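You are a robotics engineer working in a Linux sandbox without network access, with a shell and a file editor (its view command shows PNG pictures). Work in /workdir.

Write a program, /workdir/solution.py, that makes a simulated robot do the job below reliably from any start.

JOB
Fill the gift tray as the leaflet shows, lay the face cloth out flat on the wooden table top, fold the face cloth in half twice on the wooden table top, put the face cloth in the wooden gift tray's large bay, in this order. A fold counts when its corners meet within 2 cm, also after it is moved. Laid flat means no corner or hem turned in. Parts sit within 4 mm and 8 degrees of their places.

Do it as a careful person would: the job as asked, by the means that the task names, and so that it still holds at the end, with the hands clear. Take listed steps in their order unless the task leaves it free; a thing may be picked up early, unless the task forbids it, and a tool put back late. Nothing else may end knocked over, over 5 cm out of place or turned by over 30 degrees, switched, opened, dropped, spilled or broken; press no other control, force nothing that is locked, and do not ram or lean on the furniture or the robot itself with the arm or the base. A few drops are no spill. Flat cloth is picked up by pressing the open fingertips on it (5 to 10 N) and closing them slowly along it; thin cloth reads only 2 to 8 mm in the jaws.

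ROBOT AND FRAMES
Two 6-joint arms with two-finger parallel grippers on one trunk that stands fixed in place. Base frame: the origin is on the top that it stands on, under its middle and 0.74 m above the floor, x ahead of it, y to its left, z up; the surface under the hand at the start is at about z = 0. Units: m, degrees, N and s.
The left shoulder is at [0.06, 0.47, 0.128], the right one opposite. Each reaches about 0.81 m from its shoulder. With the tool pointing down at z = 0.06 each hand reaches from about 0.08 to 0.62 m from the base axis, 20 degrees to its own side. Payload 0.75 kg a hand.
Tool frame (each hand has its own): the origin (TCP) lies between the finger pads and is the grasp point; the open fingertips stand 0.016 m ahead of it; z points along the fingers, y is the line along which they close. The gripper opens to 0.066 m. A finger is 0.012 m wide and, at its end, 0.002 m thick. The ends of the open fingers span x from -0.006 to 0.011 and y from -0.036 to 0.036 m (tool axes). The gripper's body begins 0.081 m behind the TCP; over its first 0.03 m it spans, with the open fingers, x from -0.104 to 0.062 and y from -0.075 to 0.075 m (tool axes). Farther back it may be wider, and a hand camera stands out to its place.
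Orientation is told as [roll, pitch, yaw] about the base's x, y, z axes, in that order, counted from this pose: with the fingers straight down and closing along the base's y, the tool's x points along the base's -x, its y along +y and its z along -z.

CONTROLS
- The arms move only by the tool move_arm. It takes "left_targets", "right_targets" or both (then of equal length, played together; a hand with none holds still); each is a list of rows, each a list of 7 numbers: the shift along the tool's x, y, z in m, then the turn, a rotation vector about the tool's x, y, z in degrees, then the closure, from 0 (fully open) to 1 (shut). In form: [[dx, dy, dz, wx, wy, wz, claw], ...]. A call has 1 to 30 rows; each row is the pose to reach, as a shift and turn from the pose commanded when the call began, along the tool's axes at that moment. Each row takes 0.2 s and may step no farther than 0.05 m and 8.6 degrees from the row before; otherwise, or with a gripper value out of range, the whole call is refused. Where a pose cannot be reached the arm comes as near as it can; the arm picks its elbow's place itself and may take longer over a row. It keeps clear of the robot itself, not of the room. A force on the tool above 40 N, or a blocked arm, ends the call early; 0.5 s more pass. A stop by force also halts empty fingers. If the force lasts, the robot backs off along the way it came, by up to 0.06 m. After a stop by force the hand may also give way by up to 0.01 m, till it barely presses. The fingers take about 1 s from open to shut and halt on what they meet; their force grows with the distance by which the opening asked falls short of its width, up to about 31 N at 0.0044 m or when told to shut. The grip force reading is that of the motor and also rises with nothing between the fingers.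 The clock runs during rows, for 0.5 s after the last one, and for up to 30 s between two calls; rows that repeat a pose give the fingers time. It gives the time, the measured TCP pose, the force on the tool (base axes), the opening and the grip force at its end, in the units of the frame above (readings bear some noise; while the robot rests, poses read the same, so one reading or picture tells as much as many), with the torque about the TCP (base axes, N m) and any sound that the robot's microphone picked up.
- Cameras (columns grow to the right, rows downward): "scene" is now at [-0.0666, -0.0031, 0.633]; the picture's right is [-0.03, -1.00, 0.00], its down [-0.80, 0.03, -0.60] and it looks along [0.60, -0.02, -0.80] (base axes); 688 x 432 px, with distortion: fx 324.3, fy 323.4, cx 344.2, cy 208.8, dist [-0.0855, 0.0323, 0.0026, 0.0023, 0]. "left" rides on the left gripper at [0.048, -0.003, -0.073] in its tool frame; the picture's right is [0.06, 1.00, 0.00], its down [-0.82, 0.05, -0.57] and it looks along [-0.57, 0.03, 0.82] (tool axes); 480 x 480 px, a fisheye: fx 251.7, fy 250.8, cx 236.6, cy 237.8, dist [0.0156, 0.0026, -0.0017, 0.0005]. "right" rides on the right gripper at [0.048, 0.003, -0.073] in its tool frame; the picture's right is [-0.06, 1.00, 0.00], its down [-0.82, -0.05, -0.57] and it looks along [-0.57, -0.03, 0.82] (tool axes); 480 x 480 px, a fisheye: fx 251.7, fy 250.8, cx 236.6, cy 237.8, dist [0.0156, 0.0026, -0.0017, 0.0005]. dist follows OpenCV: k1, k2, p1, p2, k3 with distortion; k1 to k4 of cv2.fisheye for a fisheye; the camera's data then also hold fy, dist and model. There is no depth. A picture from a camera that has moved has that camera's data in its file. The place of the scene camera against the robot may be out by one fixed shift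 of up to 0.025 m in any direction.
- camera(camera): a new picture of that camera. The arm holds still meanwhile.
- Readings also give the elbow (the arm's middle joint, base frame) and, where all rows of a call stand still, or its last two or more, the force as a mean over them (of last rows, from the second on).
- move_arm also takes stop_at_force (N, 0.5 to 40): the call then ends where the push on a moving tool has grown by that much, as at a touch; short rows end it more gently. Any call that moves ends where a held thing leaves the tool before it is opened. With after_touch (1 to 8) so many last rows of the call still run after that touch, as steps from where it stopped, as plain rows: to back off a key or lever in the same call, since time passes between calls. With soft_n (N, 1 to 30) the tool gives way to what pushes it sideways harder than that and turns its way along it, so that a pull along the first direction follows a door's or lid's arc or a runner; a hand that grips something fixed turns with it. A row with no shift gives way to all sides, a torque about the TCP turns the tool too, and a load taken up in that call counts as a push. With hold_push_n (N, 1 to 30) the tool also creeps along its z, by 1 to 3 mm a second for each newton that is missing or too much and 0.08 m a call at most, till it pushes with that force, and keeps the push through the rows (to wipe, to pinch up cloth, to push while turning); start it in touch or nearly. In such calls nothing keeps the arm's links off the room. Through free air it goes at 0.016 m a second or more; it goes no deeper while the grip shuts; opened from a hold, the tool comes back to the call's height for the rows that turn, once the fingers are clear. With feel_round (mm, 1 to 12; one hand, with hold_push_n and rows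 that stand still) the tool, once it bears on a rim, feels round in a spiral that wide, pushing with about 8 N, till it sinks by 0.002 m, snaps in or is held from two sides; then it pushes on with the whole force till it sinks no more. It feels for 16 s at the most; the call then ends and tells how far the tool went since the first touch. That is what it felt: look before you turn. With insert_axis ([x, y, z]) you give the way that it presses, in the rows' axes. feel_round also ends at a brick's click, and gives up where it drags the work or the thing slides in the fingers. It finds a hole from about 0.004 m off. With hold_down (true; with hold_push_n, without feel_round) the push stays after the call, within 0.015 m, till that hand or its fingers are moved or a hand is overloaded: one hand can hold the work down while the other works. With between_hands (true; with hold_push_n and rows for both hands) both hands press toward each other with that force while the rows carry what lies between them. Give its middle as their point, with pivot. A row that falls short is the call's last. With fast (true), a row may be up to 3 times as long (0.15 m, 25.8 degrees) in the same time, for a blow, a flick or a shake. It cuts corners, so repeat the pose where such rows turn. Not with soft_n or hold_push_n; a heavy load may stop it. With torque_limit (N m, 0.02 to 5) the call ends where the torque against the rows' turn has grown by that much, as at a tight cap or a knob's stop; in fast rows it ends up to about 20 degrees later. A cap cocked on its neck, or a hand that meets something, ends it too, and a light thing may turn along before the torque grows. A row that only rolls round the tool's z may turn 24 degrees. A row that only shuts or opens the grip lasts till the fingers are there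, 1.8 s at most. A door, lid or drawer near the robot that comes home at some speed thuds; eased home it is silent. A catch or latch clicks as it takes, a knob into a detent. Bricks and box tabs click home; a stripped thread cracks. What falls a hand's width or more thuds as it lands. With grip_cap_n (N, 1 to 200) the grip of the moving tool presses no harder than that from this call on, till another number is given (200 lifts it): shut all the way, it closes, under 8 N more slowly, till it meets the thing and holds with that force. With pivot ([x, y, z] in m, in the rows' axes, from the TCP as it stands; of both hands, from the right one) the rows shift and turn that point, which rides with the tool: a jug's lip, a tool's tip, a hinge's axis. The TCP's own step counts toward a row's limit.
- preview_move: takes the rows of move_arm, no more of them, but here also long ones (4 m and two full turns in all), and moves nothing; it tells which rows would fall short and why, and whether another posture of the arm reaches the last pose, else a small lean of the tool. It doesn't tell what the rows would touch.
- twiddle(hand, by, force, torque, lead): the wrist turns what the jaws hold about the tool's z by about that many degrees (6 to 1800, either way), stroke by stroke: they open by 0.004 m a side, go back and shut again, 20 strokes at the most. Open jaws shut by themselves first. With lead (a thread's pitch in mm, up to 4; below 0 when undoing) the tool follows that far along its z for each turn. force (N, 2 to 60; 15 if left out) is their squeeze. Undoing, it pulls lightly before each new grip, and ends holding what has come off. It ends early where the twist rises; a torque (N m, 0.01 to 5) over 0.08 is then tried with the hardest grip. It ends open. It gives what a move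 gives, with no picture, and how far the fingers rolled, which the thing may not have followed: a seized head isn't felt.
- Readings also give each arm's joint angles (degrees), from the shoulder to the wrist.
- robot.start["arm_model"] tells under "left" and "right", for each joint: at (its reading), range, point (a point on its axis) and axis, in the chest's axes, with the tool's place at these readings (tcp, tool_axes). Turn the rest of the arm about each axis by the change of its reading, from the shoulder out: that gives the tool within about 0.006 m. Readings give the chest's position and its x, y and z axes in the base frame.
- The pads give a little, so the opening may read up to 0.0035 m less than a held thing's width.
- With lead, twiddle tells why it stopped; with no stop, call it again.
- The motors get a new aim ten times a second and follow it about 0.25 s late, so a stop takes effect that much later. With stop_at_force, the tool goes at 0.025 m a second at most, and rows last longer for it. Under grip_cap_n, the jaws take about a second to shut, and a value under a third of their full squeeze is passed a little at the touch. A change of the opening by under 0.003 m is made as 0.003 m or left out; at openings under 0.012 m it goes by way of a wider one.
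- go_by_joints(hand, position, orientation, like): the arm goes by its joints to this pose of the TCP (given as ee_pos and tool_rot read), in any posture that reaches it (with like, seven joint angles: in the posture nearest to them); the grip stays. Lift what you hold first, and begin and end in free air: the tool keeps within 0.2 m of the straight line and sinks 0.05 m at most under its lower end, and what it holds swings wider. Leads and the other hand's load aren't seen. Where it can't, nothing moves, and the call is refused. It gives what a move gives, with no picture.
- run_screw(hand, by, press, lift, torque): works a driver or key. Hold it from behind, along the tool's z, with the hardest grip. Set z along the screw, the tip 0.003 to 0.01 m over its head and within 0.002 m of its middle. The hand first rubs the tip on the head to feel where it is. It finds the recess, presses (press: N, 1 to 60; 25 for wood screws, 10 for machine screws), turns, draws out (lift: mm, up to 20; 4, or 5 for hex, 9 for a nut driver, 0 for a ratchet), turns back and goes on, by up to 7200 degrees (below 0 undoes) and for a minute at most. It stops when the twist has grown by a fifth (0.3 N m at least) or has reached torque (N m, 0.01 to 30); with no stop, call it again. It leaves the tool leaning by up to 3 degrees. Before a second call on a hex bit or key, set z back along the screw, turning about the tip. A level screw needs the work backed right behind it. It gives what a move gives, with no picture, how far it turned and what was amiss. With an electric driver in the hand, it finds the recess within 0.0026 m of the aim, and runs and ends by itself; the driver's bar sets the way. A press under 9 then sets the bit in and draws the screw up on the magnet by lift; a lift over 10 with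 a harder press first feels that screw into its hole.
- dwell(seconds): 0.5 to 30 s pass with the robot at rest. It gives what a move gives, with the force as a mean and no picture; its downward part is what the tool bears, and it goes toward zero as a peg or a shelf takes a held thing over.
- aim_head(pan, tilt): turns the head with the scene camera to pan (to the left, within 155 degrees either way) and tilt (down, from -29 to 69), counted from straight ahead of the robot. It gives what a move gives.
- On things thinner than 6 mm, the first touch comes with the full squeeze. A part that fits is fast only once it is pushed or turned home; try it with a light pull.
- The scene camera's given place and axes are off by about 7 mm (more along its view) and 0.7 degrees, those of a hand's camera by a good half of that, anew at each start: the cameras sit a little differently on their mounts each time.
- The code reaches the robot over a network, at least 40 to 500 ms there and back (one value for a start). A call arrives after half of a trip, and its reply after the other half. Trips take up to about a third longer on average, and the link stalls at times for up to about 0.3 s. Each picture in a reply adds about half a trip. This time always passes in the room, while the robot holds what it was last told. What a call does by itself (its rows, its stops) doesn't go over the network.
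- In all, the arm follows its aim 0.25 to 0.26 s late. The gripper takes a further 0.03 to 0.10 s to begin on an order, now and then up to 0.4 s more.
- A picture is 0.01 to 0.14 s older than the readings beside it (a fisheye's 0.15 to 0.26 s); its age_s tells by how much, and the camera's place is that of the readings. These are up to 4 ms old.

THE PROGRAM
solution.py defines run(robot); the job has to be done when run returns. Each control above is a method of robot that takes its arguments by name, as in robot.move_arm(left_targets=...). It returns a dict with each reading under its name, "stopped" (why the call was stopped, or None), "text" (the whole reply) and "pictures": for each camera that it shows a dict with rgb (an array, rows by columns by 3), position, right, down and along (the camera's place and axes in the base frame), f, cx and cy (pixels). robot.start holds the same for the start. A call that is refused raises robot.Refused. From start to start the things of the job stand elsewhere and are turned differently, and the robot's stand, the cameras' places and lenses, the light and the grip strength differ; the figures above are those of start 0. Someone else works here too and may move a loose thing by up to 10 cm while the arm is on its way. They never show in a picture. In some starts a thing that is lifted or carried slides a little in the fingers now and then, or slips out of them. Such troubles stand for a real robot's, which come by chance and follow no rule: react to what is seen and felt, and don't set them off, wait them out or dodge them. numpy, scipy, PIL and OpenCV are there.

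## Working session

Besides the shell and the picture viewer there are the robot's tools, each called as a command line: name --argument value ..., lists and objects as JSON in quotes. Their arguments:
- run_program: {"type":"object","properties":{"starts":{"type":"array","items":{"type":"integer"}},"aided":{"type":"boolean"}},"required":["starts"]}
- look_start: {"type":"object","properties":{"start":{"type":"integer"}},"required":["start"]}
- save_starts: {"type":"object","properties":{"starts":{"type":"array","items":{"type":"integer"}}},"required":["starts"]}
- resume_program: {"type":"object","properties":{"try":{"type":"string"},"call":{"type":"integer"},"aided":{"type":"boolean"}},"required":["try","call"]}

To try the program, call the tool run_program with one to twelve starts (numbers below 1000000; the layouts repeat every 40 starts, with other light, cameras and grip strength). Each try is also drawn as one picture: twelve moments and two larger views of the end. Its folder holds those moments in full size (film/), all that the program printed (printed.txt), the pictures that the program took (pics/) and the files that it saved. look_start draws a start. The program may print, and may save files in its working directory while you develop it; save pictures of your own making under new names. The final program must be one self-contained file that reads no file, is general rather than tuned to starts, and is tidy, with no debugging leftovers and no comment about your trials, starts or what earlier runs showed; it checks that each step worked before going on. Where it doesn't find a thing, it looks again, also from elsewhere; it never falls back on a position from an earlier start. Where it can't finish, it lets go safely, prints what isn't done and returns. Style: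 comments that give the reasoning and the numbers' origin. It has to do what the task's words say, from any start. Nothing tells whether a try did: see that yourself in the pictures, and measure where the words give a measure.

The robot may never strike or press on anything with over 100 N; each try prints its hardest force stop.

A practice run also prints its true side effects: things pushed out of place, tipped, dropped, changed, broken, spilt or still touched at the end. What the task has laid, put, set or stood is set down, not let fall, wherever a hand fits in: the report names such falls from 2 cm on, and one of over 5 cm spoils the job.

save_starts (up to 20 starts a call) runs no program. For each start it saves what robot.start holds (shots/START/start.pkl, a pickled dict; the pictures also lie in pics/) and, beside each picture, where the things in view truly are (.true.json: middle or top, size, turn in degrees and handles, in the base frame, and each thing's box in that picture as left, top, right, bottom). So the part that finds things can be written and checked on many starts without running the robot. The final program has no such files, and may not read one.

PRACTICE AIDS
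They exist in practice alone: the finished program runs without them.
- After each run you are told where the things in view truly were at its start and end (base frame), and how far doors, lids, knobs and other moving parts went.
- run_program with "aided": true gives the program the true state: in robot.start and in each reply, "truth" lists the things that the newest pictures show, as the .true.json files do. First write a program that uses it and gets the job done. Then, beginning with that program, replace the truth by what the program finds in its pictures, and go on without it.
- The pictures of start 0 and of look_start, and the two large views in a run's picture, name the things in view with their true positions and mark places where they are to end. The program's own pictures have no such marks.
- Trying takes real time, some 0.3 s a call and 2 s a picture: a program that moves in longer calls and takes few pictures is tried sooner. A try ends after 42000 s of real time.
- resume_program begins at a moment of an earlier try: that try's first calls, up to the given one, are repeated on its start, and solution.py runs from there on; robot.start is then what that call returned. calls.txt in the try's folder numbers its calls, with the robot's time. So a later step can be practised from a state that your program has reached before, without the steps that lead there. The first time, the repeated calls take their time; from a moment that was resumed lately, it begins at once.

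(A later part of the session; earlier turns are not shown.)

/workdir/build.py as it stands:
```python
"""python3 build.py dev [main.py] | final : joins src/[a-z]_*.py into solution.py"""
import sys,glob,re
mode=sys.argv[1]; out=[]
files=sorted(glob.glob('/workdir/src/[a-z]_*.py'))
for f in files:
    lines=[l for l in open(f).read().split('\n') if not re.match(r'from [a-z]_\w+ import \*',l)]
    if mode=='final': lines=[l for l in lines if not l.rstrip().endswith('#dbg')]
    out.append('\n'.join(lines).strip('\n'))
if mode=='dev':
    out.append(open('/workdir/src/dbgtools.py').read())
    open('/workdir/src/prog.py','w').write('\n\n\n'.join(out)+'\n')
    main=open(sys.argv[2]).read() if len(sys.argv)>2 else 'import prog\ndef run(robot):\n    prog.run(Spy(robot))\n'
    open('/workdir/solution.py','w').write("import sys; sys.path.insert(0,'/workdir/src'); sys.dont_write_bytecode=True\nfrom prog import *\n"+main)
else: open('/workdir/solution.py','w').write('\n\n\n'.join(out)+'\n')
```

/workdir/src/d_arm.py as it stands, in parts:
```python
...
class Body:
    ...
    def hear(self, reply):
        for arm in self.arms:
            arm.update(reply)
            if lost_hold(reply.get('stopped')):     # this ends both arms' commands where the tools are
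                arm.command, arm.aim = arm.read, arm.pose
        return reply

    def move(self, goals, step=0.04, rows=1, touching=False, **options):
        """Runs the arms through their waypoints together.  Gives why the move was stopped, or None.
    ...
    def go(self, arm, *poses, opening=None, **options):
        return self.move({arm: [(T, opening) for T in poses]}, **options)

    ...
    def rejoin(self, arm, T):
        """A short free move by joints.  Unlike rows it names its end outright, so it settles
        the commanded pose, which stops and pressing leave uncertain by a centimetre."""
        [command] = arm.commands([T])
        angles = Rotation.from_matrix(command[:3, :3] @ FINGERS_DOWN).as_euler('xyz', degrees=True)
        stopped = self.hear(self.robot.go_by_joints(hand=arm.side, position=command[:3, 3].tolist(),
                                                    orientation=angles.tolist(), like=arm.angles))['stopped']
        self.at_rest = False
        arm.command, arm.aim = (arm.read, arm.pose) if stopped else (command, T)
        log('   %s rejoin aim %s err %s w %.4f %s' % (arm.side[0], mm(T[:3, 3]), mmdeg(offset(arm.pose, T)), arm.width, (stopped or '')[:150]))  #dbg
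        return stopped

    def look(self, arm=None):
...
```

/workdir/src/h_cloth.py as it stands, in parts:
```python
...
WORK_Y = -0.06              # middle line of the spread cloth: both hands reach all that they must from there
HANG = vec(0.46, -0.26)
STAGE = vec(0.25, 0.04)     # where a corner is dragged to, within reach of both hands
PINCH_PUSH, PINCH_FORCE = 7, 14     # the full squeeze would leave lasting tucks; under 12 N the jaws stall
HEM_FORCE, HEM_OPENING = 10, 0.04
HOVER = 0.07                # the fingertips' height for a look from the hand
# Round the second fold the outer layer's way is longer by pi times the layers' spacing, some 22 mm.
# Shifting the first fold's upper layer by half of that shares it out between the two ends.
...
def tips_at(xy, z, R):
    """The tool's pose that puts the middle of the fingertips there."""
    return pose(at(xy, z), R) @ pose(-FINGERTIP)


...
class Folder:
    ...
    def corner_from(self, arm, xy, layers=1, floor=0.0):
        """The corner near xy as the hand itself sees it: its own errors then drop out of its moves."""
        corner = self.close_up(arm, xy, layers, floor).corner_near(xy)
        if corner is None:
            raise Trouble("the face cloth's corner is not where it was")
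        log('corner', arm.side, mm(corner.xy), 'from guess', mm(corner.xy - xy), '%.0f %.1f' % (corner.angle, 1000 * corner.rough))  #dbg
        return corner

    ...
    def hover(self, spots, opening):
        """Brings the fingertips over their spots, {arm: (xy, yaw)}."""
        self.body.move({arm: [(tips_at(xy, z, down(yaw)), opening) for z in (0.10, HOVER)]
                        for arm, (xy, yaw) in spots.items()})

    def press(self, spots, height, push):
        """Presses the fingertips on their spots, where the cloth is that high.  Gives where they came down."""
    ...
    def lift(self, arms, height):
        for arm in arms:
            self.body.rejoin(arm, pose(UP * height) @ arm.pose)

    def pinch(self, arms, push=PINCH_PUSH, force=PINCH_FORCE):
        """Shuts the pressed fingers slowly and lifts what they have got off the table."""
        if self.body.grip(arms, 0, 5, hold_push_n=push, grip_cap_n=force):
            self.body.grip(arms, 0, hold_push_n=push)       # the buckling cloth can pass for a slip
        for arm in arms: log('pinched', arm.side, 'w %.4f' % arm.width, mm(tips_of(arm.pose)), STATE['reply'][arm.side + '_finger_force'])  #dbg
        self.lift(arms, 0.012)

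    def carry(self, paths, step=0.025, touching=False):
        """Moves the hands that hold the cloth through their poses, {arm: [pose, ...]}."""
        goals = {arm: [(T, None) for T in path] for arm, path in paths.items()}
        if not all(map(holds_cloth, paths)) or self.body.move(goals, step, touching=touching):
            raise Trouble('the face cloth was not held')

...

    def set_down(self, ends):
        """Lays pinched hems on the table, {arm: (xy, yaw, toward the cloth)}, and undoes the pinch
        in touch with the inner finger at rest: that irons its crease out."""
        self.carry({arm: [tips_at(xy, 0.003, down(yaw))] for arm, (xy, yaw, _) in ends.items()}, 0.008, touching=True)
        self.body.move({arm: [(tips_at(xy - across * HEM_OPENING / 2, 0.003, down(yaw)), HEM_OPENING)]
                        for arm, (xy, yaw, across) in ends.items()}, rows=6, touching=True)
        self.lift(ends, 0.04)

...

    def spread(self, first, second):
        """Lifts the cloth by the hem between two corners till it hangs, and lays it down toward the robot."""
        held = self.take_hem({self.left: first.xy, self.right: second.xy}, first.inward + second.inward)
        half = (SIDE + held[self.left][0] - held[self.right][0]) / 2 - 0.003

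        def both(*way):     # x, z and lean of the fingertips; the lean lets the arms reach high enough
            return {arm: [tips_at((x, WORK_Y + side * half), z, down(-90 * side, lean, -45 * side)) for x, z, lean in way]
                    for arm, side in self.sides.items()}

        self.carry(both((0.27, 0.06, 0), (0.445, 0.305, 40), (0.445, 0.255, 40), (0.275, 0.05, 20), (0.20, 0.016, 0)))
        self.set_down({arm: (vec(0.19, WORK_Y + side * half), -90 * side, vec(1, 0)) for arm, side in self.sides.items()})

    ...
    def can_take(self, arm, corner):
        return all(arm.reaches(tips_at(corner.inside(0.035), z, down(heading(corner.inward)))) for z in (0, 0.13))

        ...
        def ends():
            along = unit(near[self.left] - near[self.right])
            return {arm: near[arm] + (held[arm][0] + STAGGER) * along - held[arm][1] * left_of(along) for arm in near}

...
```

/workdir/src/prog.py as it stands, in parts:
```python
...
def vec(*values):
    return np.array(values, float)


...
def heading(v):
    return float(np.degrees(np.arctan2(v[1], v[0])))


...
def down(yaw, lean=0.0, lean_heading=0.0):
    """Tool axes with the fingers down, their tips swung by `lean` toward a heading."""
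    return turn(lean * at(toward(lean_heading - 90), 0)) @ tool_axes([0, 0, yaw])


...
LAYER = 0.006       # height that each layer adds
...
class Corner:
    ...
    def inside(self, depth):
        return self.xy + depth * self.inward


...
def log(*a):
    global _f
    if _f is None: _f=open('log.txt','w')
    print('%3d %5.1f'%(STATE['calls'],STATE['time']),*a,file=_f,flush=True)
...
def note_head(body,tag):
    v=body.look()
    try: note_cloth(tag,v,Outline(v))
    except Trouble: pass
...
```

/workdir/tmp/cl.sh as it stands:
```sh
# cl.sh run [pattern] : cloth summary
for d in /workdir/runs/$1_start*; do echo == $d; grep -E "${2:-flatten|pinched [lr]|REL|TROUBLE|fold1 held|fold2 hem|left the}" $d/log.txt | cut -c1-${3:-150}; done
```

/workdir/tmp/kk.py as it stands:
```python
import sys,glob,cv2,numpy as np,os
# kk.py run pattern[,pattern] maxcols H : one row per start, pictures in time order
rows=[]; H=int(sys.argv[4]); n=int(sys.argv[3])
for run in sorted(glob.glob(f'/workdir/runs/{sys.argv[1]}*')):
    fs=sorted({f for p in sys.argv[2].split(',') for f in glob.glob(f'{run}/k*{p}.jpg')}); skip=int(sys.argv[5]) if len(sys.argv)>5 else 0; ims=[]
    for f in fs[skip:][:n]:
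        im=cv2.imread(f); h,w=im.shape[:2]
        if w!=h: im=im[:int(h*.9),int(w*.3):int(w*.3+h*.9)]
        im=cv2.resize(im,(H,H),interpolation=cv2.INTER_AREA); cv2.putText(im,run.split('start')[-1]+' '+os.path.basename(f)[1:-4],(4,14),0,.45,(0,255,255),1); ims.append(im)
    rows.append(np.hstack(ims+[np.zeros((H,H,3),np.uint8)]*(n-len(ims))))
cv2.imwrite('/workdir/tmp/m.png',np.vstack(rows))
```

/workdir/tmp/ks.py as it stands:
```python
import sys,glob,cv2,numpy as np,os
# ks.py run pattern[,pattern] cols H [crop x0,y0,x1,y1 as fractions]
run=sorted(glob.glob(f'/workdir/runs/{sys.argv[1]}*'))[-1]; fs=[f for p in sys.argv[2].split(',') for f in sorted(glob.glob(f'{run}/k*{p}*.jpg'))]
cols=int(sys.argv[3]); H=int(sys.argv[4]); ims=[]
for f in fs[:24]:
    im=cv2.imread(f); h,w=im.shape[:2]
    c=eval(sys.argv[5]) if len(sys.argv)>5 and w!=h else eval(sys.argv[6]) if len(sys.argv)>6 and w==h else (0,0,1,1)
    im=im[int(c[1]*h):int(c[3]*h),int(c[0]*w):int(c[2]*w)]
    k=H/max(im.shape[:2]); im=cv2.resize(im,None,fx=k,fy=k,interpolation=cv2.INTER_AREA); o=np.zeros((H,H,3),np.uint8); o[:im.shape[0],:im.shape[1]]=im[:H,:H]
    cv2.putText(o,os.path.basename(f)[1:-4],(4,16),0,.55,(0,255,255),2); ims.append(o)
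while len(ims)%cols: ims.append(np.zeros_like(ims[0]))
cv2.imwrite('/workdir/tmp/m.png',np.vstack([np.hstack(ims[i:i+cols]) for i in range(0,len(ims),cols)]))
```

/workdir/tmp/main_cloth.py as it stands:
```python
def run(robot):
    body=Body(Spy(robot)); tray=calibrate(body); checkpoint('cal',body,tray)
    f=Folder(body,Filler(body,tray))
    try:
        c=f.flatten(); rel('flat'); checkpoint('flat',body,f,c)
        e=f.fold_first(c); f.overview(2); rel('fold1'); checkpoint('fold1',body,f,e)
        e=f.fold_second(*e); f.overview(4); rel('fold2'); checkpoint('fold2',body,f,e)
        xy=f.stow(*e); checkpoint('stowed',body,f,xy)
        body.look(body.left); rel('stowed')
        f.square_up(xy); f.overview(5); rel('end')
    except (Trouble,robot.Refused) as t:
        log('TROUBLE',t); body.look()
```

View /workdir/tmp/m.png

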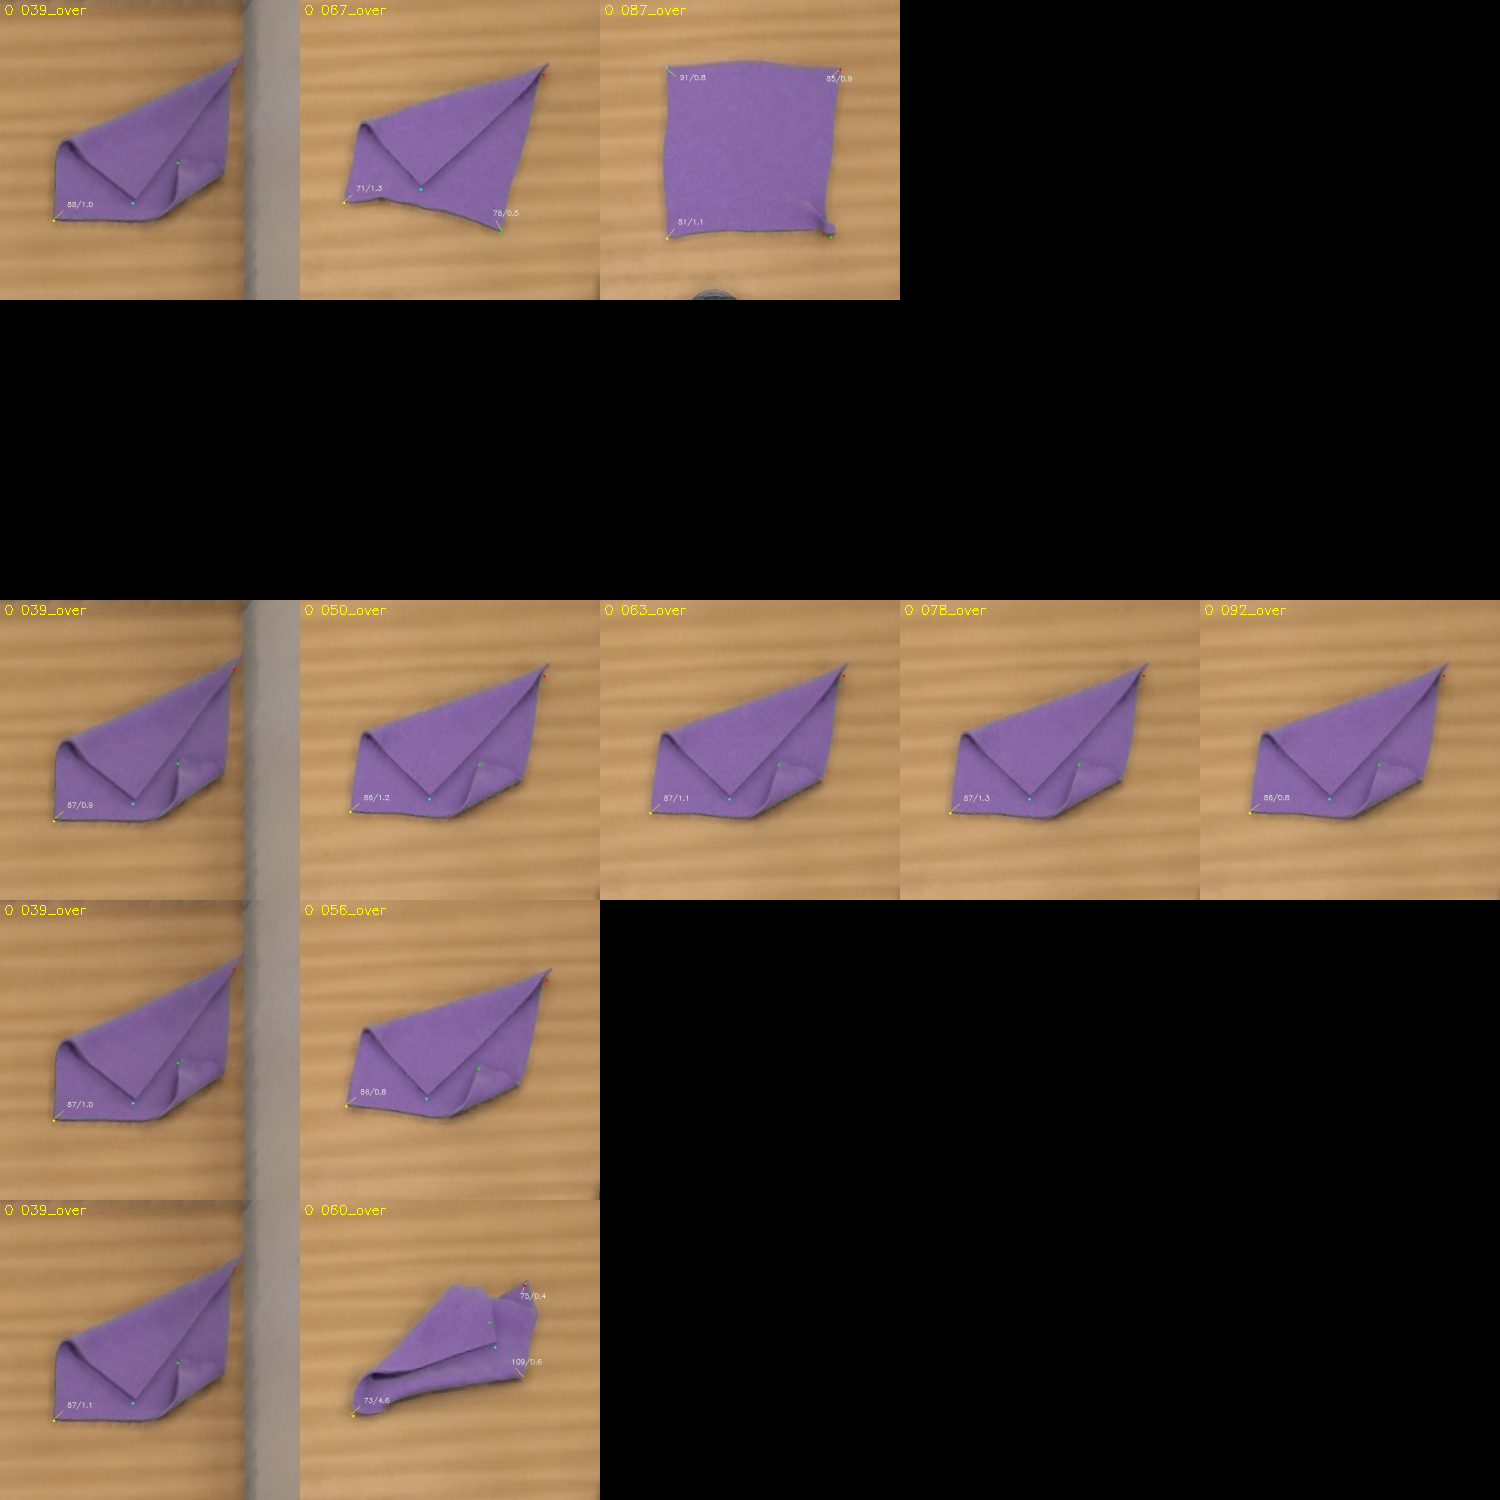

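```bash
cd /workdir; python3 - <<'E'
import re
p='src/h_cloth.py'; s=open(p).read()
a=s.index("    def set_down(self, ends):"); b=s.index("    def spread(self, first, second):")
s=s[:a]+'''    def set_down(self, ends, opening):
        """Lays what is pinched on the table, {arm: (xy, yaw, shift)}, and undoes the pinch in touch,
        which irons its crease out.  The hand shifts meanwhile, so that a hem's inner finger stays at rest."""
        self.carry({arm: [tips_at(xy, 0.003, down(yaw))] for arm, (xy, yaw, _) in ends.items()}, 0.008, touching=True)
        self.body.move({arm: [(tips_at(xy + shift, 0.003, down(yaw)), opening)]
                        for arm, (xy, yaw, shift) in ends.items()}, rows=6, touching=True)
        self.lift(ends, 0.04)

    def drag(self, corner):
        """Draws the cloth by a corner to where both hands reach it.  The pinch goes across the
        diagonal, since that also throws small flaps open."""
        arm, yaw = self.right, heading(corner.inward)
        self.hover({arm: (corner.inside(0.038), yaw)}, CORNER_OPENING)
        corner = self.corner_from(arm, corner.xy)
        start = self.press({arm: (corner.inside(0.038), yaw)}, LAYER, PINCH_PUSH)[arm]
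        self.pinch([arm])
        note_head(self.body, 'pinched0')  #dbg
        self.carry({arm: [tips_at(xy, z, down(yaw)) for xy, z in ((start, 0.03), (STAGE, 0.03), (STAGE, 0.016))]})
        self.set_down({arm: (STAGE, yaw, np.zeros(2))}, CORNER_OPENING)

'''+s[b:]
s=s.replace("HANG = vec(0.46, -0.26)\n","").replace("STAGE = vec(0.25, 0.04)","STAGE = vec(0.26, 0.04)")
s=s.replace("HEM_FORCE, HEM_OPENING = 10, 0.04\n","HEM_FORCE, HEM_OPENING = 10, 0.04\nCORNER_OPENING = 0.048       # a narrower span of this stiff cloth doesn't buckle\n")
s=s.replace("""        self.set_down({arm: (vec(0.19, WORK_Y + side * half), -90 * side, vec(1, 0)) for arm, side in self.sides.items()})""",
"""        self.set_down({arm: (vec(0.19, WORK_Y + side * half), -90 * side, vec(-HEM_OPENING / 2, 0))
                       for arm, side in self.sides.items()}, HEM_OPENING)""")
s=s.replace("for z in (0, 0.13))","for z in (0, 0.10))")
open(p,'w').write(s)
p='src/d_arm.py'; s=open(p).read()
s=s.replace("""        stopped = self.hear(self.robot.go_by_joints(hand=arm.side, position=command[:3, 3].tolist(),
                                                    orientation=angles.tolist(), like=arm.angles))['stopped']
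""","""        try:
            stopped = self.hear(self.robot.go_by_joints(hand=arm.side, position=command[:3, 3].tolist(),
                                                        orientation=angles.tolist(), like=arm.angles))['stopped']
        except self.robot.Refused:
            log('REJOIN REFUSED', arm.side)  #dbg
            return self.go(arm, T, touching=True)
""")
open(p,'w').write(s)
E
python3 build.py dev tmp/main_cloth.py
```

```text
(no output)
```

run_program --starts '[0,33,36]' --aided true

```text
start 0: the program ran to its end; ended at 206 s after 143 calls; force stops 0; side effects: face cloth is still touched; picture: runs/036_start0/film.png
truly, at the start (base frame, m): wooden gift tray middle [0.31, 0.455, 0.018], turned -90.0 degrees; slatted soap dish middle [0.486, 0.535, 0.024], turned -90.0 degrees; blossom bath soap middle [0.486, 0.445, 0.021], turned -90.0 degrees; hand balm tin middle [0.479, 0.377, 0.025], turned -112.0 degrees; face cloth middle [0.468, -0.38, 0.007], its own corners [[0.454, -0.43, 0.008], [0.617, -0.527, 0.024], [0.384, -0.352, 0.008], [0.354, -0.215, 0.003]], 63% lying open; wooden table top top [0.346, 0.12, 0.0], turned -90.0 degrees; wooden gift tray's large bay top [0.31, 0.502, 0.006], turned -90.0 degrees; gift board middle [0.486, 0.45, 0.004], turned -90.0 degrees; bath gift leaflet middle [0.636, 0.55, 0.133], turned -90.0 degrees; microwave door middle [0.346, -0.804, 0.311], turned to 0.0 degrees (shut 0.0, open 100.0)
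truly, at the end (base frame, m): wooden gift tray middle [0.31, 0.455, 0.018], turned -90.0 degrees; slatted soap dish middle [0.486, 0.535, 0.024], turned -90.0 degrees; blossom bath soap middle [0.486, 0.445, 0.021], turned -90.0 degrees; hand balm tin middle [0.479, 0.377, 0.025], turned -112.0 degrees; face cloth middle [0.248, -0.02, 0.017], its own corners [[0.182, 0.046, 0.048], [0.178, 0.041, 0.036], [0.173, 0.039, 0.031], [0.163, 0.021, 0.003]], 24% lying open; microwave door middle [0.346, -0.804, 0.311], turned to 0.0 degrees (shut 0.0, open 100.0); top left sink unit drawer middle [0.375, -0.891, 0.047], slid to 0.0 (shut 0.0, open 0.475)
truly, parts that move: microwave door turns from 0 (shut) to 100 (open) degrees: 0 at the start, 0 to 0 on the way, 0 at the end; top left sink unit drawer slides from 0 (shut) to 475 (open) mm: 0 at the start, 0 to 0 on the way, 0 at the end

start 33: the program ran to its end; ended at 73 s after 49 calls; force stops 0; side effects: none; picture: runs/036_start33/film.png
truly, at the start (base frame, m): wooden gift tray middle [0.316, 0.34, 0.018], turned -90.0 degrees; slatted soap dish middle [0.486, 0.435, 0.024], turned -90.0 degrees; blossom bath soap middle [0.476, 0.332, 0.021], turned 104.0 degrees; hand balm tin middle [0.468, 0.232, 0.025], turned -146.0 degrees; face cloth middle [0.409, -0.477, 0.007], its own corners [[0.414, -0.529, 0.008], [0.6, -0.563, 0.024], [0.32, -0.48, 0.008], [0.244, -0.362, 0.003]], 62% lying open; wooden table top top [0.346, 0.02, 0.0], turned -90.0 degrees; wooden gift tray's large bay top [0.316, 0.387, 0.006], turned -90.0 degrees; gift board middle [0.486, 0.35, 0.004], turned -90.0 degrees
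truly, at the end (base frame, m): wooden gift tray middle [0.316, 0.34, 0.018], turned -90.0 degrees; slatted soap dish middle [0.486, 0.435, 0.024], turned -90.0 degrees; blossom bath soap middle [0.476, 0.332, 0.021], turned 104.0 degrees; hand balm tin middle [0.468, 0.232, 0.025], turned -146.0 degrees; face cloth middle [0.404, -0.476, 0.006], its own corners [[0.32, -0.631, 0.003], [0.595, -0.565, 0.023], [0.319, -0.474, 0.009], [0.243, -0.357, 0.003]], 66% lying open; wooden table top top [0.346, 0.02, 0.0], turned -90.0 degrees; wooden gift tray's large bay top [0.316, 0.387, 0.006], turned -90.0 degrees; bath gift leaflet middle [0.636, 0.45, 0.133], turned -90.0 degrees; gift board middle [0.486, 0.35, 0.004], turned -90.0 degrees
truly, parts that move: microwave door turns from 0 (shut) to 100 (open) degrees: 0 at the start, 0 to 0 on the way, 0 at the end

start 36: the program ran to its end; ended at 178 s after 103 calls; force stops 0; side effects: none; picture: runs/036_start36/film.png
truly, at the start (base frame, m): wooden gift tray middle [0.316, 0.44, 0.018], turned -90.0 degrees; slatted soap dish middle [0.486, 0.535, 0.024], turned -90.0 degrees; blossom bath soap middle [0.486, 0.445, 0.021], turned -90.0 degrees; hand balm tin middle [0.471, 0.298, 0.022], turned -163.0 degrees; face cloth middle [0.444, -0.357, 0.007], its own corners [[0.415, -0.4, 0.008], [0.537, -0.544, 0.024], [0.374, -0.302, 0.008], [0.391, -0.163, 0.003]], 62% lying open; wooden table top top [0.346, 0.12, 0.0], turned -90.0 degrees; wooden gift tray's large bay top [0.316, 0.487, 0.006], turned -90.0 degrees; gift board middle [0.486, 0.45, 0.004], turned -90.0 degrees; bath gift leaflet middle [0.636, 0.55, 0.133], turned -90.0 degrees
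truly, at the end (base frame, m): wooden gift tray middle [0.316, 0.44, 0.018], turned -90.0 degrees; slatted soap dish middle [0.486, 0.535, 0.024], turned -90.0 degrees; blossom bath soap middle [0.486, 0.445, 0.021], turned -90.0 degrees; hand balm tin middle [0.471, 0.298, 0.022], turned -163.0 degrees; face cloth middle [0.318, -0.05, 0.003], its own corners [[0.169, -0.206, 0.004], [0.462, -0.202, 0.003], [0.462, 0.1, 0.003], [0.165, 0.083, 0.003]], 100% lying open; wooden table top top [0.346, 0.12, 0.0], turned -90.0 degrees; wooden gift tray's large bay top [0.316, 0.487, 0.006], turned -90.0 degrees
truly, parts that move: microwave door turns from 0 (shut) to 100 (open) degrees: 0 at the start, 0 to 0 on the way, 0 at the end; top left sink unit drawer slides from 0 (shut) to 475 (open) mm: 0 at the start, 0 to 0 on the way, 0 at the end
```

```bash
cd /workdir; sh tmp/cl.sh 036 'flatten|pinched [lr]|REL|TROUBLE|fold1 held|fold2 hem|left the|REFUSED|landed|corner ' 170; python3 tmp/kk.py 036 over,pinched0,pinched1,pinched2 8 240
```

```text
== /workdir/runs/036_start0
 39  53.7 flatten 1 0 0.0524
 42  57.7 corner right [354.8 -215.6] from guess [-1.9 0.6] 87 0.3
 45  62.6 landed right [1.3 0.6 5.4] [0.6, 0.8, 8.8]
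 46  65.9 pinched right w 0.0038 [382.5 -244.0 5.6] 29.7
 55  81.2 flatten 2 1 0.0572
 58  86.8 corner left [236.6 63.0] from guess [-3.1 -0.5] 94 1.1
 59  86.8 corner right [187.6 -210.4] from guess [-2.9 1.8] 77 0.9
 66  95.1 landed left [1.6 -2.3 3.4] [-0.7, 3.8, 9.2]
 66  95.1 landed right [2.3 1.0 4.4] [-1.2, -2.2, 11.4]
 67  99.1 pinched left w 0.0048 [251.1 36.6 2.7] 11.2
 67  99.1 pinched right w 0.0051 [212.0 -191.7 4.5] 10.6
 67  99.1 REJOIN REFUSED left
 68 100.2 REJOIN REFUSED right
 74 113.3 REJOIN REFUSED right
 79 120.6 flatten 4 4 0.0823
 79 120.6 REL flat [[-1, -298, 0], [290, -300, 0], [278, 0, 0]] [163.0 90.0 3.0] max 417 top 0.023 0.97
 82 126.0 corner left [441.2 87.9] from guess [0.4 -1.1] 90 0.8
 83 126.0 corner right [452.8 -209.1] from guess [0.2 -0.6] 86 0.6
 90 134.2 landed left [1.6 -2.1 3.8] [0.8, -0.5, 10.7]
 90 134.2 landed right [2.2 0.6 5.1] [0.8, 0.4, 11.4]
 91 138.1 pinched left w 0.0051 [425.0 59.0 3.5] 11.3
 91 138.1 pinched right w 0.0099 [438.3 -185.6 4.8] 8.5
 97 144.5 corner left [159.0 83.3] from guess [-18.4 -8.3] 86 1.0
 98 144.5 corner right [172.6 -214.1] from guess [-3.0 -1.1] 78 1.3
100 147.8 fold1 held [-24.1 32.6] end err [0.1 -0.7 -1.3]
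100 147.8 fold1 held [22.5 32.0] end err [0.2 0.7 0.7]
106 156.4 REL fold1 [[18, -299, 0], [16, -282, 13], [9, 13, 16]] [172.0 83.0 3.0] max 312 top 0.022 0.51
113 166.2 landed right [0.8 -0.3 6.7] [-0.8, 0.3, 11.1]
114 170.4 pinched right w 0.0080 [243.4 -175.0 6.9] 14.8
123 180.1 fold2 hem 50.6 left end [232.3 73.8] end err [0.4 2.9 -0.2]
128 188.1 REL fold2 [[6, 13, 19], [8, 17, 11], [6, 13, 6]] [169.0 31.0 3.0] max 19 top 0.042 0.27
131 193.5 corner left [167.2 44.3] from guess [6.9 -26.2] 71 5.2
137 200.5 landed left [1.3 -2.8 7.7] [-0.7, -0.3, 6.5]
138 205.2 pinched left w 0.0102 [197.9 22.4 6.3] 13.7
139 206.1 TROUBLE the left hand cannot reach [ 0.27 -0.01  0.25]
== /workdir/runs/036_start33
 39  58.0 flatten 1 0 0.0528
 42  61.9 corner right [245.1 -362.4] from guess [-2.3 1.4] 88 0.4
 45  66.8 landed right [0.4 0.7 5.6] [0.7, -0.2, 10.4]
 46  70.7 pinched right w 0.0000 [280.1 -378.2 5.8] 12.3
 47  72.1    r rejoin aim [282.8 -379.5 33.8] err [-1.4 -0.2 -1.8](-0.1 0.4 0.1) w 0.0000 stopped (right hand): the held thing left the tool; the commanded pose is now th
 48  72.1 TROUBLE the face cloth was not held
== /workdir/runs/036_start36
 39  60.5 flatten 1 0 0.0531
 42  65.7 corner right [389.9 -160.9] from guess [2.9 3.1] 88 0.3
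 48  73.6 landed right [3.3 0.7 5.1] [-0.4, -1.0, 13.1]
 49  77.0 pinched right w 0.0047 [408.7 -194.7 5.2] 15.9
 58  91.9 flatten 1 0 0.0521
 61  97.7 corner right [237.6 70.8] from guess [1.1 0.3] 92 1.8
 68 107.1 landed right [1.4 2.5 5.1] [-1.6, -6.2, 10.5]
 69 111.0 pinched right w 0.0047 [259.6 42.7 4.9] 14.1
 78 138.4 flatten 2 1 0.0571
 81 144.4 corner left [233.5 76.3] from guess [-2.4 1.3] 88 1.9
 82 144.4 corner right [180.6 -198.6] from guess [1.1 3.6] 78 0.8
 89 153.9 landed left [1.6 -6.3 1.7] [-0.5, 0.3, 10.6]
 89 153.9 landed right [1.4 1.6 4.4] [-1.8, -2.8, 10.0]
 91 160.3 pinched left w 0.0047 [252.2 42.3 2.3] 11.7
 91 160.3 pinched right w 0.0052 [206.2 -176.6 4.9] 10.8
 91 160.3 REJOIN REFUSED left
 92 161.6 REJOIN REFUSED right
 98 175.6 REJOIN REFUSED right
 99 177.1 TROUBLE the face cloth is not laid flat
```

View /workdir/tmp/m.png

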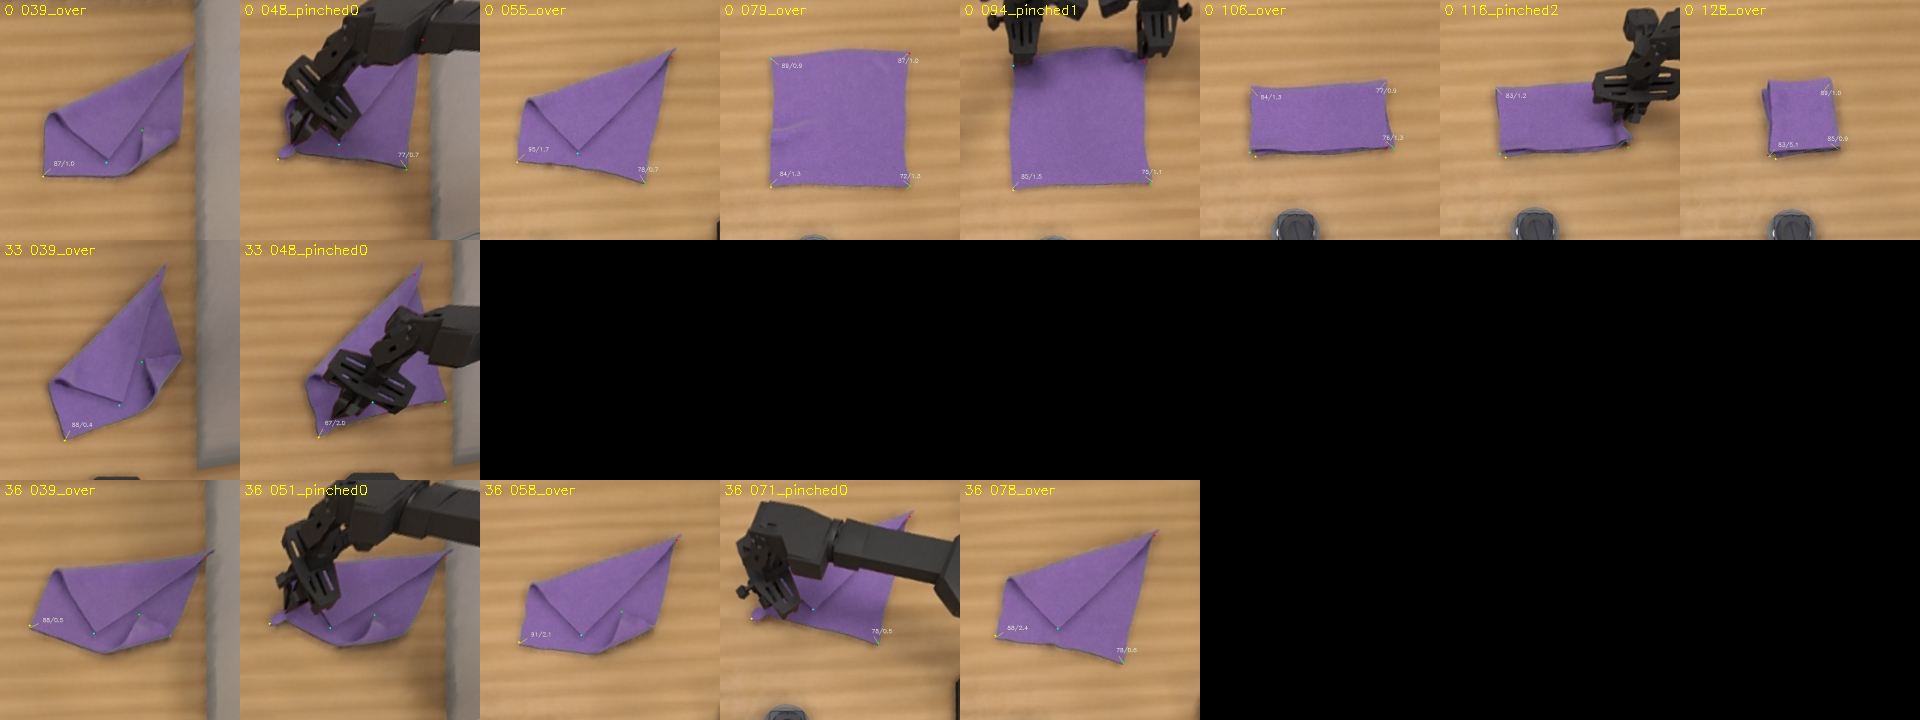

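```bash
cd /workdir; sed -n '/^ 6[0-9]/,$p' runs/036_start0/log.txt | cut -c1-210; ls runs/036_start0/ | tr '\n' ' '; python3 tmp/ks.py 036_start0 right,left 6 320
```

```text
 60  88.6    l 2 aim [245.9 35.9 36.0] err [-0.6 2.1 -4.0](0.4 -0.1 -0.3) w 0.0413 
 60  88.6    r 2 aim [205.8 -188.3 36.0] err [-2.3 -0.8 -1.2](-0.0 -0.2 0.2) w 0.0390 
 61  89.5    l 1 aim [245.9 35.9 36.0] err [-0.7 2.0 -3.5](0.4 -0.0 -0.2) w 0.0413 
 61  89.5    r 1 aim [205.8 -188.3 36.0] err [-2.4 -1.0 -3.6](-0.2 0.1 0.4) w 0.0390 
 62  90.4    l 1 aim [245.9 35.9 36.0] err [-0.7 0.8 -1.9](0.1 0.2 0.0) w 0.0413 
 62  90.4    r 1 aim [205.8 -188.3 36.0] err [0.5 -1.0 -0.6](-0.6 0.3 -0.1) w 0.0390 
 63  91.2    l 1 aim [245.9 35.9 36.0] err [0.8 -1.1 1.9](-0.0 0.2 0.2) w 0.0413 
 64  92.1    l 1 aim [245.9 35.9 36.0] err [1.9 -0.3 -0.1](0.0 -0.4 -0.1) w 0.0413 
 65  93.4    l 3 aim [245.9 35.9 20.0] err [0.0 -0.8 1.0](0.0 0.1 0.0) w 0.0413 
 65  93.4    r 3 aim [205.8 -188.3 20.0] err [2.0 1.1 0.8](0.3 -0.2 -0.1) w 0.0390 
 66  95.1 landed left [1.6 -2.3 3.4] [-0.7, 3.8, 9.2]
 66  95.1 landed right [2.3 1.0 4.4] [-1.2, -2.2, 11.4]
 67  99.1 pinched left w 0.0048 [251.1 36.6 2.7] 11.2
 67  99.1 pinched right w 0.0051 [212.0 -191.7 4.5] 10.6
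 67  99.1 REJOIN REFUSED left
 68 100.2    l 1 aim [250.5 33.9 30.7] err [-0.6 -0.0 -10.1](0.3 0.2 0.1) w 0.0048 
 68 100.2 REJOIN REFUSED right
 69 101.2    r 1 aim [212.4 -188.9 32.5] err [0.2 -2.5 -2.3](-0.1 0.5 -0.2) w 0.0048 
 70 107.9    l 30 aim [235.5 62.3 48.9] err [-0.4 -0.0 -4.4](-0.1 -0.1 -0.4) w 0.0045 
 70 107.9    r 30 aim [235.5 -182.3 48.9] err [1.5 -0.7 0.7](0.1 0.1 0.0) w 0.0048 
 71 109.0    l 2 aim [200.0 60.3 32.0] err [-1.1 -0.0 -5.8](0.0 -0.1 -0.3) w 0.0045 
 71 109.0    r 2 aim [200.0 -180.3 32.0] err [2.3 -0.7 -1.7](0.0 0.0 -0.1) w 0.0048 
 72 110.2    l 3 aim [190.0 60.3 19.0] err [2.6 -0.3 -0.4](-0.2 0.2 0.6) w 0.0045 
 72 110.2    r 3 aim [190.0 -180.3 19.0] err [3.2 1.1 2.1](-0.1 -0.1 -0.6) w 0.0048 
 73 112.2    l 6 aim [170.0 60.3 19.0] err [5.9 -1.7 -0.2](-0.2 -0.2 0.5) w 0.0406 
 73 112.2    r 6 aim [170.0 -180.3 19.0] err [2.6 2.6 2.0](0.4 -0.1 -0.3) w 0.0406 
 74 113.3    l rejoin aim [175.9 58.6 58.8] err [-1.9 -0.3 -1.6](0.9 0.3 -0.2) w 0.0403 
 74 113.3 REJOIN REFUSED right
 75 114.5    r 2 aim [172.6 -177.7 61.0] err [-0.6 -0.1 -2.7](-0.5 0.3 0.0) w 0.0406 
 76 118.8    l 18 aim [310.0 600.0 240.0] err [-3.4 -1.0 3.3](-0.5 0.1 -0.1) w 0.0403 
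 76 118.8    r 18 aim [330.0 -520.0 260.0] err [-1.1 0.5 -3.5](-0.2 0.5 -0.0) w 0.0406 
 77 119.7    l rejoin aim [310.0 600.0 240.0] err [-0.0 0.3 -0.0](-0.3 0.4 -0.0) w 0.0403 
 78 120.6    r rejoin aim [330.0 -520.0 260.0] err [0.2 0.5 0.7](0.1 0.2 -0.1) w 0.0406 
 79 120.6   see over area 0.0823 c1[-0.4 1.4] c2[-0.1 -1.0] c3[2.4 1.8] c0[1.6 -4.9] | true [[162, -208, 3], [453, -210, 3], [441, 90, 3], [163, 90, 3]] 0.97
 79 120.6 flatten 4 4 0.0823
 79 120.6 REL flat [[-1, -298, 0], [290, -300, 0], [278, 0, 0]] [163.0 90.0 3.0] max 417 top 0.023 0.97
 79 120.6 CHECKPOINT flat
 80 124.9    l 16 aim [427.9 63.5 86.0] err [-2.8 -0.6 -0.4](0.4 0.1 -0.2) w 0.0403 
 80 124.9    r 16 aim [437.6 -184.1 86.0] err [1.7 0.6 2.1](-0.2 -0.2 -0.0) w 0.0406 
 82 126.0   see left area 0.0092 c2[0.2 -2.1] | true [[162, -208, 3], [453, -210, 3], [441, 90, 3], [163, 90, 3]] 0.97
 82 126.0 corner left [441.2 87.9] from guess [0.4 -1.1] 90 0.8
 83 126.0   see right area 0.0087 c1[-0.2 0.9] | true [[162, -208, 3], [453, -210, 3], [441, 90, 3], [163, 90, 3]] 0.97
 83 126.0 corner right [452.8 -209.1] from guess [0.2 -0.6] 86 0.6
 84 127.8    l 2 aim [428.2 62.4 36.0] err [-2.2 1.0 -1.9](0.3 0.4 -0.0) w 0.0403 
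 84 127.8    r 2 aim [437.9 -184.7 36.0] err [0.7 -0.5 -1.1](-0.3 0.2 -0.1) w 0.0406 
 85 128.6    l 1 aim [428.2 62.4 36.0] err [0.7 -0.1 -3.1](0.2 0.1 -0.2) w 0.0403 
 86 129.5    l 1 aim [428.2 62.4 36.0] err [-0.3 -0.4 -2.8](0.1 0.2 0.3) w 0.0403 
 86 129.5    r 1 aim [437.9 -184.7 36.0] err [-0.4 -0.3 -3.4](0.0 0.4 -0.1) w 0.0406 
 87 130.4    l 1 aim [428.2 62.4 36.0] err [-0.3 -0.4 -2.8](0.1 0.3 -0.1) w 0.0403 
 87 130.4    r 1 aim [437.9 -184.7 36.0] err [-0.2 -0.6 -3.5](-0.4 0.1 -0.2) w 0.0406 
 88 131.3    l 1 aim [428.2 62.4 36.0] err [0.2 0.9 -4.0](0.4 0.1 -0.1) w 0.0403 
 88 131.3    r 1 aim [437.9 -184.7 36.0] err [-1.7 0.0 -1.3](-0.2 0.5 -0.1) w 0.0406 
 89 132.6    l 3 aim [428.2 62.4 20.0] err [0.1 -0.5 4.9](-0.3 -0.2 0.5) w 0.0403 
 89 132.6    r 3 aim [437.9 -184.7 20.0] err [0.7 -0.2 3.8](0.2 -0.1 -0.1) w 0.0406 
 90 134.2 landed left [1.6 -2.1 3.8] [0.8, -0.5, 10.7]
 90 134.2 landed right [2.2 0.6 5.1] [0.8, 0.4, 11.4]
 91 138.1 pinched left w 0.0051 [425.0 59.0 3.5] 11.3
 91 138.1 pinched right w 0.0099 [438.3 -185.6 4.8] 8.5
 92 139.0    l rejoin aim [424.9 56.2 31.5] err [0.1 0.9 -3.4](0.4 0.2 -0.1) w 0.0048 
 93 140.5    r rejoin aim [438.1 -182.7 32.9] err [-1.6 -2.3 -1.7](-0.3 0.3 0.1) w 0.0042 
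 94 140.5   see pinched1 area 0.0825 c3[3.2 1.5] c0[3.3 -4.0] | true [[173, -214, 3], [437, -200, 25], [428, 84, 14], [158, 84, 3]] 0.94
 95 143.3    l 9 aim [274.4 69.8 96.0] err [-1.1 -0.7 2.5](0.2 -0.3 -0.1) w 0.0048 
 95 143.3    r 9 aim [276.7 -178.6 96.0] err [-2.6 -1.7 1.7](0.3 -0.5 0.2) w 0.0048 
 97 144.5   see left area 0.0091 c2[8.6 -3.6] c3[2.0 0.3] | true [[173, -214, 3], [275, -196, 91], [278, 96, 84], [157, 83, 3]] 0.57
 97 144.5 corner left [159.0 83.3] from guess [-18.4 -8.3] 86 1.0
 98 144.5   see right area 0.0090 c0[-0.4 -0.1] | true [[173, -214, 3], [275, -196, 91], [278, 96, 84], [157, 83, 3]] 0.57
 98 144.5 corner right [172.6 -214.1] from guess [-3.0 -1.1] 78 1.3
 99 146.8    l 5 aim [192.1 69.0 28.0] err [-0.2 -1.7 5.9](-1.1 -0.5 -0.2) w 0.0048 
 99 146.8    r 5 aim [202.8 -176.3 28.0] err [0.8 1.0 4.6](0.7 -0.5 0.1) w 0.0048 
100 147.8    l 1 aim [192.1 69.0 28.0] err [0.1 -0.7 -1.3](0.1 0.1 -0.1) w 0.0048 
100 147.8    r 1 aim [202.8 -176.3 28.0] err [0.1 0.6 0.7](0.3 -0.0 0.3) w 0.0048 
100 147.8 fold1 held [-24.1 32.6] end err [0.1 -0.7 -1.3]
100 147.8 fold1 held [22.5 32.0] end err [0.2 0.7 0.7]
102 150.5    l 3 aim [192.1 69.0 88.0] err [0.6 0.1 -4.5](0.8 0.1 0.2) w 0.0454 
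102 150.5    r 3 aim [202.8 -176.3 88.0] err [-1.4 -1.9 -1.3](-0.6 0.4 0.2) w 0.0464 
103 154.6    l 17 aim [310.0 600.0 240.0] err [-2.7 -1.1 4.6](0.6 -0.5 0.1) w 0.0454 
103 154.6    r 17 aim [330.0 -520.0 260.0] err [-1.3 0.5 -0.2](0.0 0.3 -0.0) w 0.0464 
104 155.5    l rejoin aim [310.0 600.0 240.0] err [1.9 2.2 -1.6](-0.1 -0.1 0.0) w 0.0454 
105 156.4    r rejoin aim [330.0 -520.0 260.0] err [1.2 0.2 -0.2](-0.1 -0.2 -0.0) w 0.0464 
106 156.4   see over area 0.0407 c0[143.3 17.2] c2[138.8 -4.0] c0[2.6 -0.2] | true [[190, -216, 3], [188, -199, 16], [181, 96, 19], [172, 83, 3]] 0.51
106 156.4 REL fold1 [[18, -299, 0], [16, -282, 13], [9, 13, 16]] [172.0 83.0 3.0] max 312 top 0.022 0.51
106 156.4 CHECKPOINT fold1
107 159.7    r 11 aim [246.4 -185.7 86.0] err [-1.2 2.3 0.9](0.4 0.1 -0.3) w 0.0522 
109 160.9   see right area 0.0126 c0[145.8 20.7] c0[-0.3 -1.3] | true [[190, -216, 3], [188, -199, 16], [181, 96, 19], [172, 83, 3]] 0.51
110 162.3    r 2 aim [246.0 -177.4 42.0] err [-0.8 1.0 1.6](-0.0 -0.2 -0.1) w 0.0522 
111 163.3    r 1 aim [246.0 -177.4 42.0] err [-1.2 0.3 -1.4](0.1 0.3 0.0) w 0.0522 
112 164.6    r 3 aim [246.0 -177.4 26.0] err [0.5 -0.6 -1.5](0.0 -0.1 0.1) w 0.0522 
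113 166.2 landed right [0.8 -0.3 6.7] [-0.8, 0.3, 11.1]
114 170.4 pinched right w 0.0080 [243.4 -175.0 6.9] 14.8
115 171.3    r rejoin aim [246.3 -175.0 35.0] err [-0.9 -2.3 -4.5](-0.5 0.3 0.1) w 0.0074 
116 171.3   see pinched2 area 0.0356 c2[142.4 9.3] | true [[190, -205, 5], [195, -205, 28], [176, 73, 19], [168, 60, 3]] 0.48
117 173.9    r 7 aim [241.3 -60.8 106.0] err [1.2 -2.0 -4.7](-0.7 0.2 -0.0) w 0.0074 
119 175.0   see right area 0.0134 c2[145.4 19.6] c2[-0.6 1.9] | true [[189, -93, 78], [191, -87, 99], [176, 73, 19], [168, 60, 3]] 0.32
120 177.2    r 6 aim [237.4 23.3 36.0] err [-2.2 0.5 -0.7](0.1 0.1 0.0) w 0.0077 
121 178.1    r 1 aim [237.4 23.3 36.0] err [-1.9 0.0 -1.5](-0.3 0.0 0.1) w 0.0077 
122 179.2    r 1 aim [237.4 23.3 36.0] err [-0.5 2.1 1.5](0.2 0.0 0.2) w 0.0077 
123 180.1    r 1 aim [237.4 23.3 36.0] err [0.3 2.7 -0.2](0.6 -0.2 -0.1) w 0.0077 
123 180.1 fold2 hem 50.6 left end [232.3 73.8] end err [0.4 2.9 -0.2]
125 183.1    r 3 aim [237.4 23.3 96.0] err [0.2 -1.4 -13.3](-1.1 0.3 -0.0) w 0.0659 
126 187.2    r 17 aim [330.0 -520.0 260.0] err [-1.3 -0.2 6.0](0.0 -0.7 -0.2) w 0.0659 
127 188.1    r rejoin aim [330.0 -520.0 260.0] err [-0.2 -1.7 4.0](-0.4 -0.7 -0.0) w 0.0659 
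128 188.1   see over area 0.0204 c3[20.7 -135.3] c3[162.1 -115.8] c1[-2.7 -1.1] | true [[175, 44, 22], [177, 48, 14], [175, 44, 9], [169, 31, 3]] 0.27
128 188.1 REL fold2 [[6, 13, 19], [8, 17, 11], [6, 13, 6]] [169.0 31.0 3.0] max 19 top 0.042 0.27
128 188.1 CHECKPOINT fold2
129 192.3    l 16 aim [186.2 46.9 86.0] err [1.2 -0.6 -1.3](0.4 -0.1 -0.3) w 0.0659 
131 193.5   see left area 0.0076 c0[-7.8 0.3] | true [[175, 44, 22], [177, 48, 14], [175, 44, 9], [169, 31, 3]] 0.27
131 193.5 corner left [167.2 44.3] from guess [6.9 -26.2] 71 5.2
132 194.9    l 2 aim [193.0 20.7 36.0] err [0.4 0.4 -6.9](0.3 0.2 -0.0) w 0.0659 
133 195.8    l 1 aim [193.0 20.7 36.0] err [0.1 0.1 -6.5](0.4 0.0 0.1) w 0.0659 
134 196.7    l 1 aim [193.0 20.7 36.0] err [-0.4 1.0 -5.9](0.8 0.3 0.0) w 0.0659 
135 197.6    l 1 aim [193.0 20.7 36.0] err [-0.1 -0.0 0.1](-0.1 -0.0 0.1) w 0.0659 
136 198.8    l 3 aim [193.0 20.7 20.0] err [0.8 -2.5 5.4](-0.7 -0.2 0.0) w 0.0659 
137 200.5 landed left [1.3 -2.8 7.7] [-0.7, -0.3, 6.5]
138 205.2 pinched left w 0.0102 [197.9 22.4 6.3] 13.7
139 206.1    l rejoin aim [200.0 20.6 34.4] err [-1.2 0.4 -0.1](0.0 0.3 -0.2) w 0.0102 
139 206.1 TROUBLE the left hand cannot reach [ 0.27 -0.01  0.25]
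calls.txt cp_cal.pkl cp_flat.pkl cp_fold1.pkl cp_fold2.pkl film film.png k008_mount.jpg k025_mount.jpg k035_cal0.jpg k035_cal1.jpg k035_cal2.jpg k035_cal3.jpg k035_cal4.jpg k035_cal5.jpg k035_cal6.jpg k035_cal7.jpg k035_cal8.jpg k039_over.jpg k042_right.jpg k048_pinched0.jpg k055_over.jpg k058_left.jpg k059_right.jpg k079_over.jpg k082_left.jpg k083_right.jpg k094_pinched1.jpg k097_left.jpg k098_right.jpg k106_over.jpg k109_right.jpg k116_pinched2.jpg k119_right.jpg k128_over.jpg k131_left.jpg log.txt pics printed.txt rec.pkl solution.py 
```

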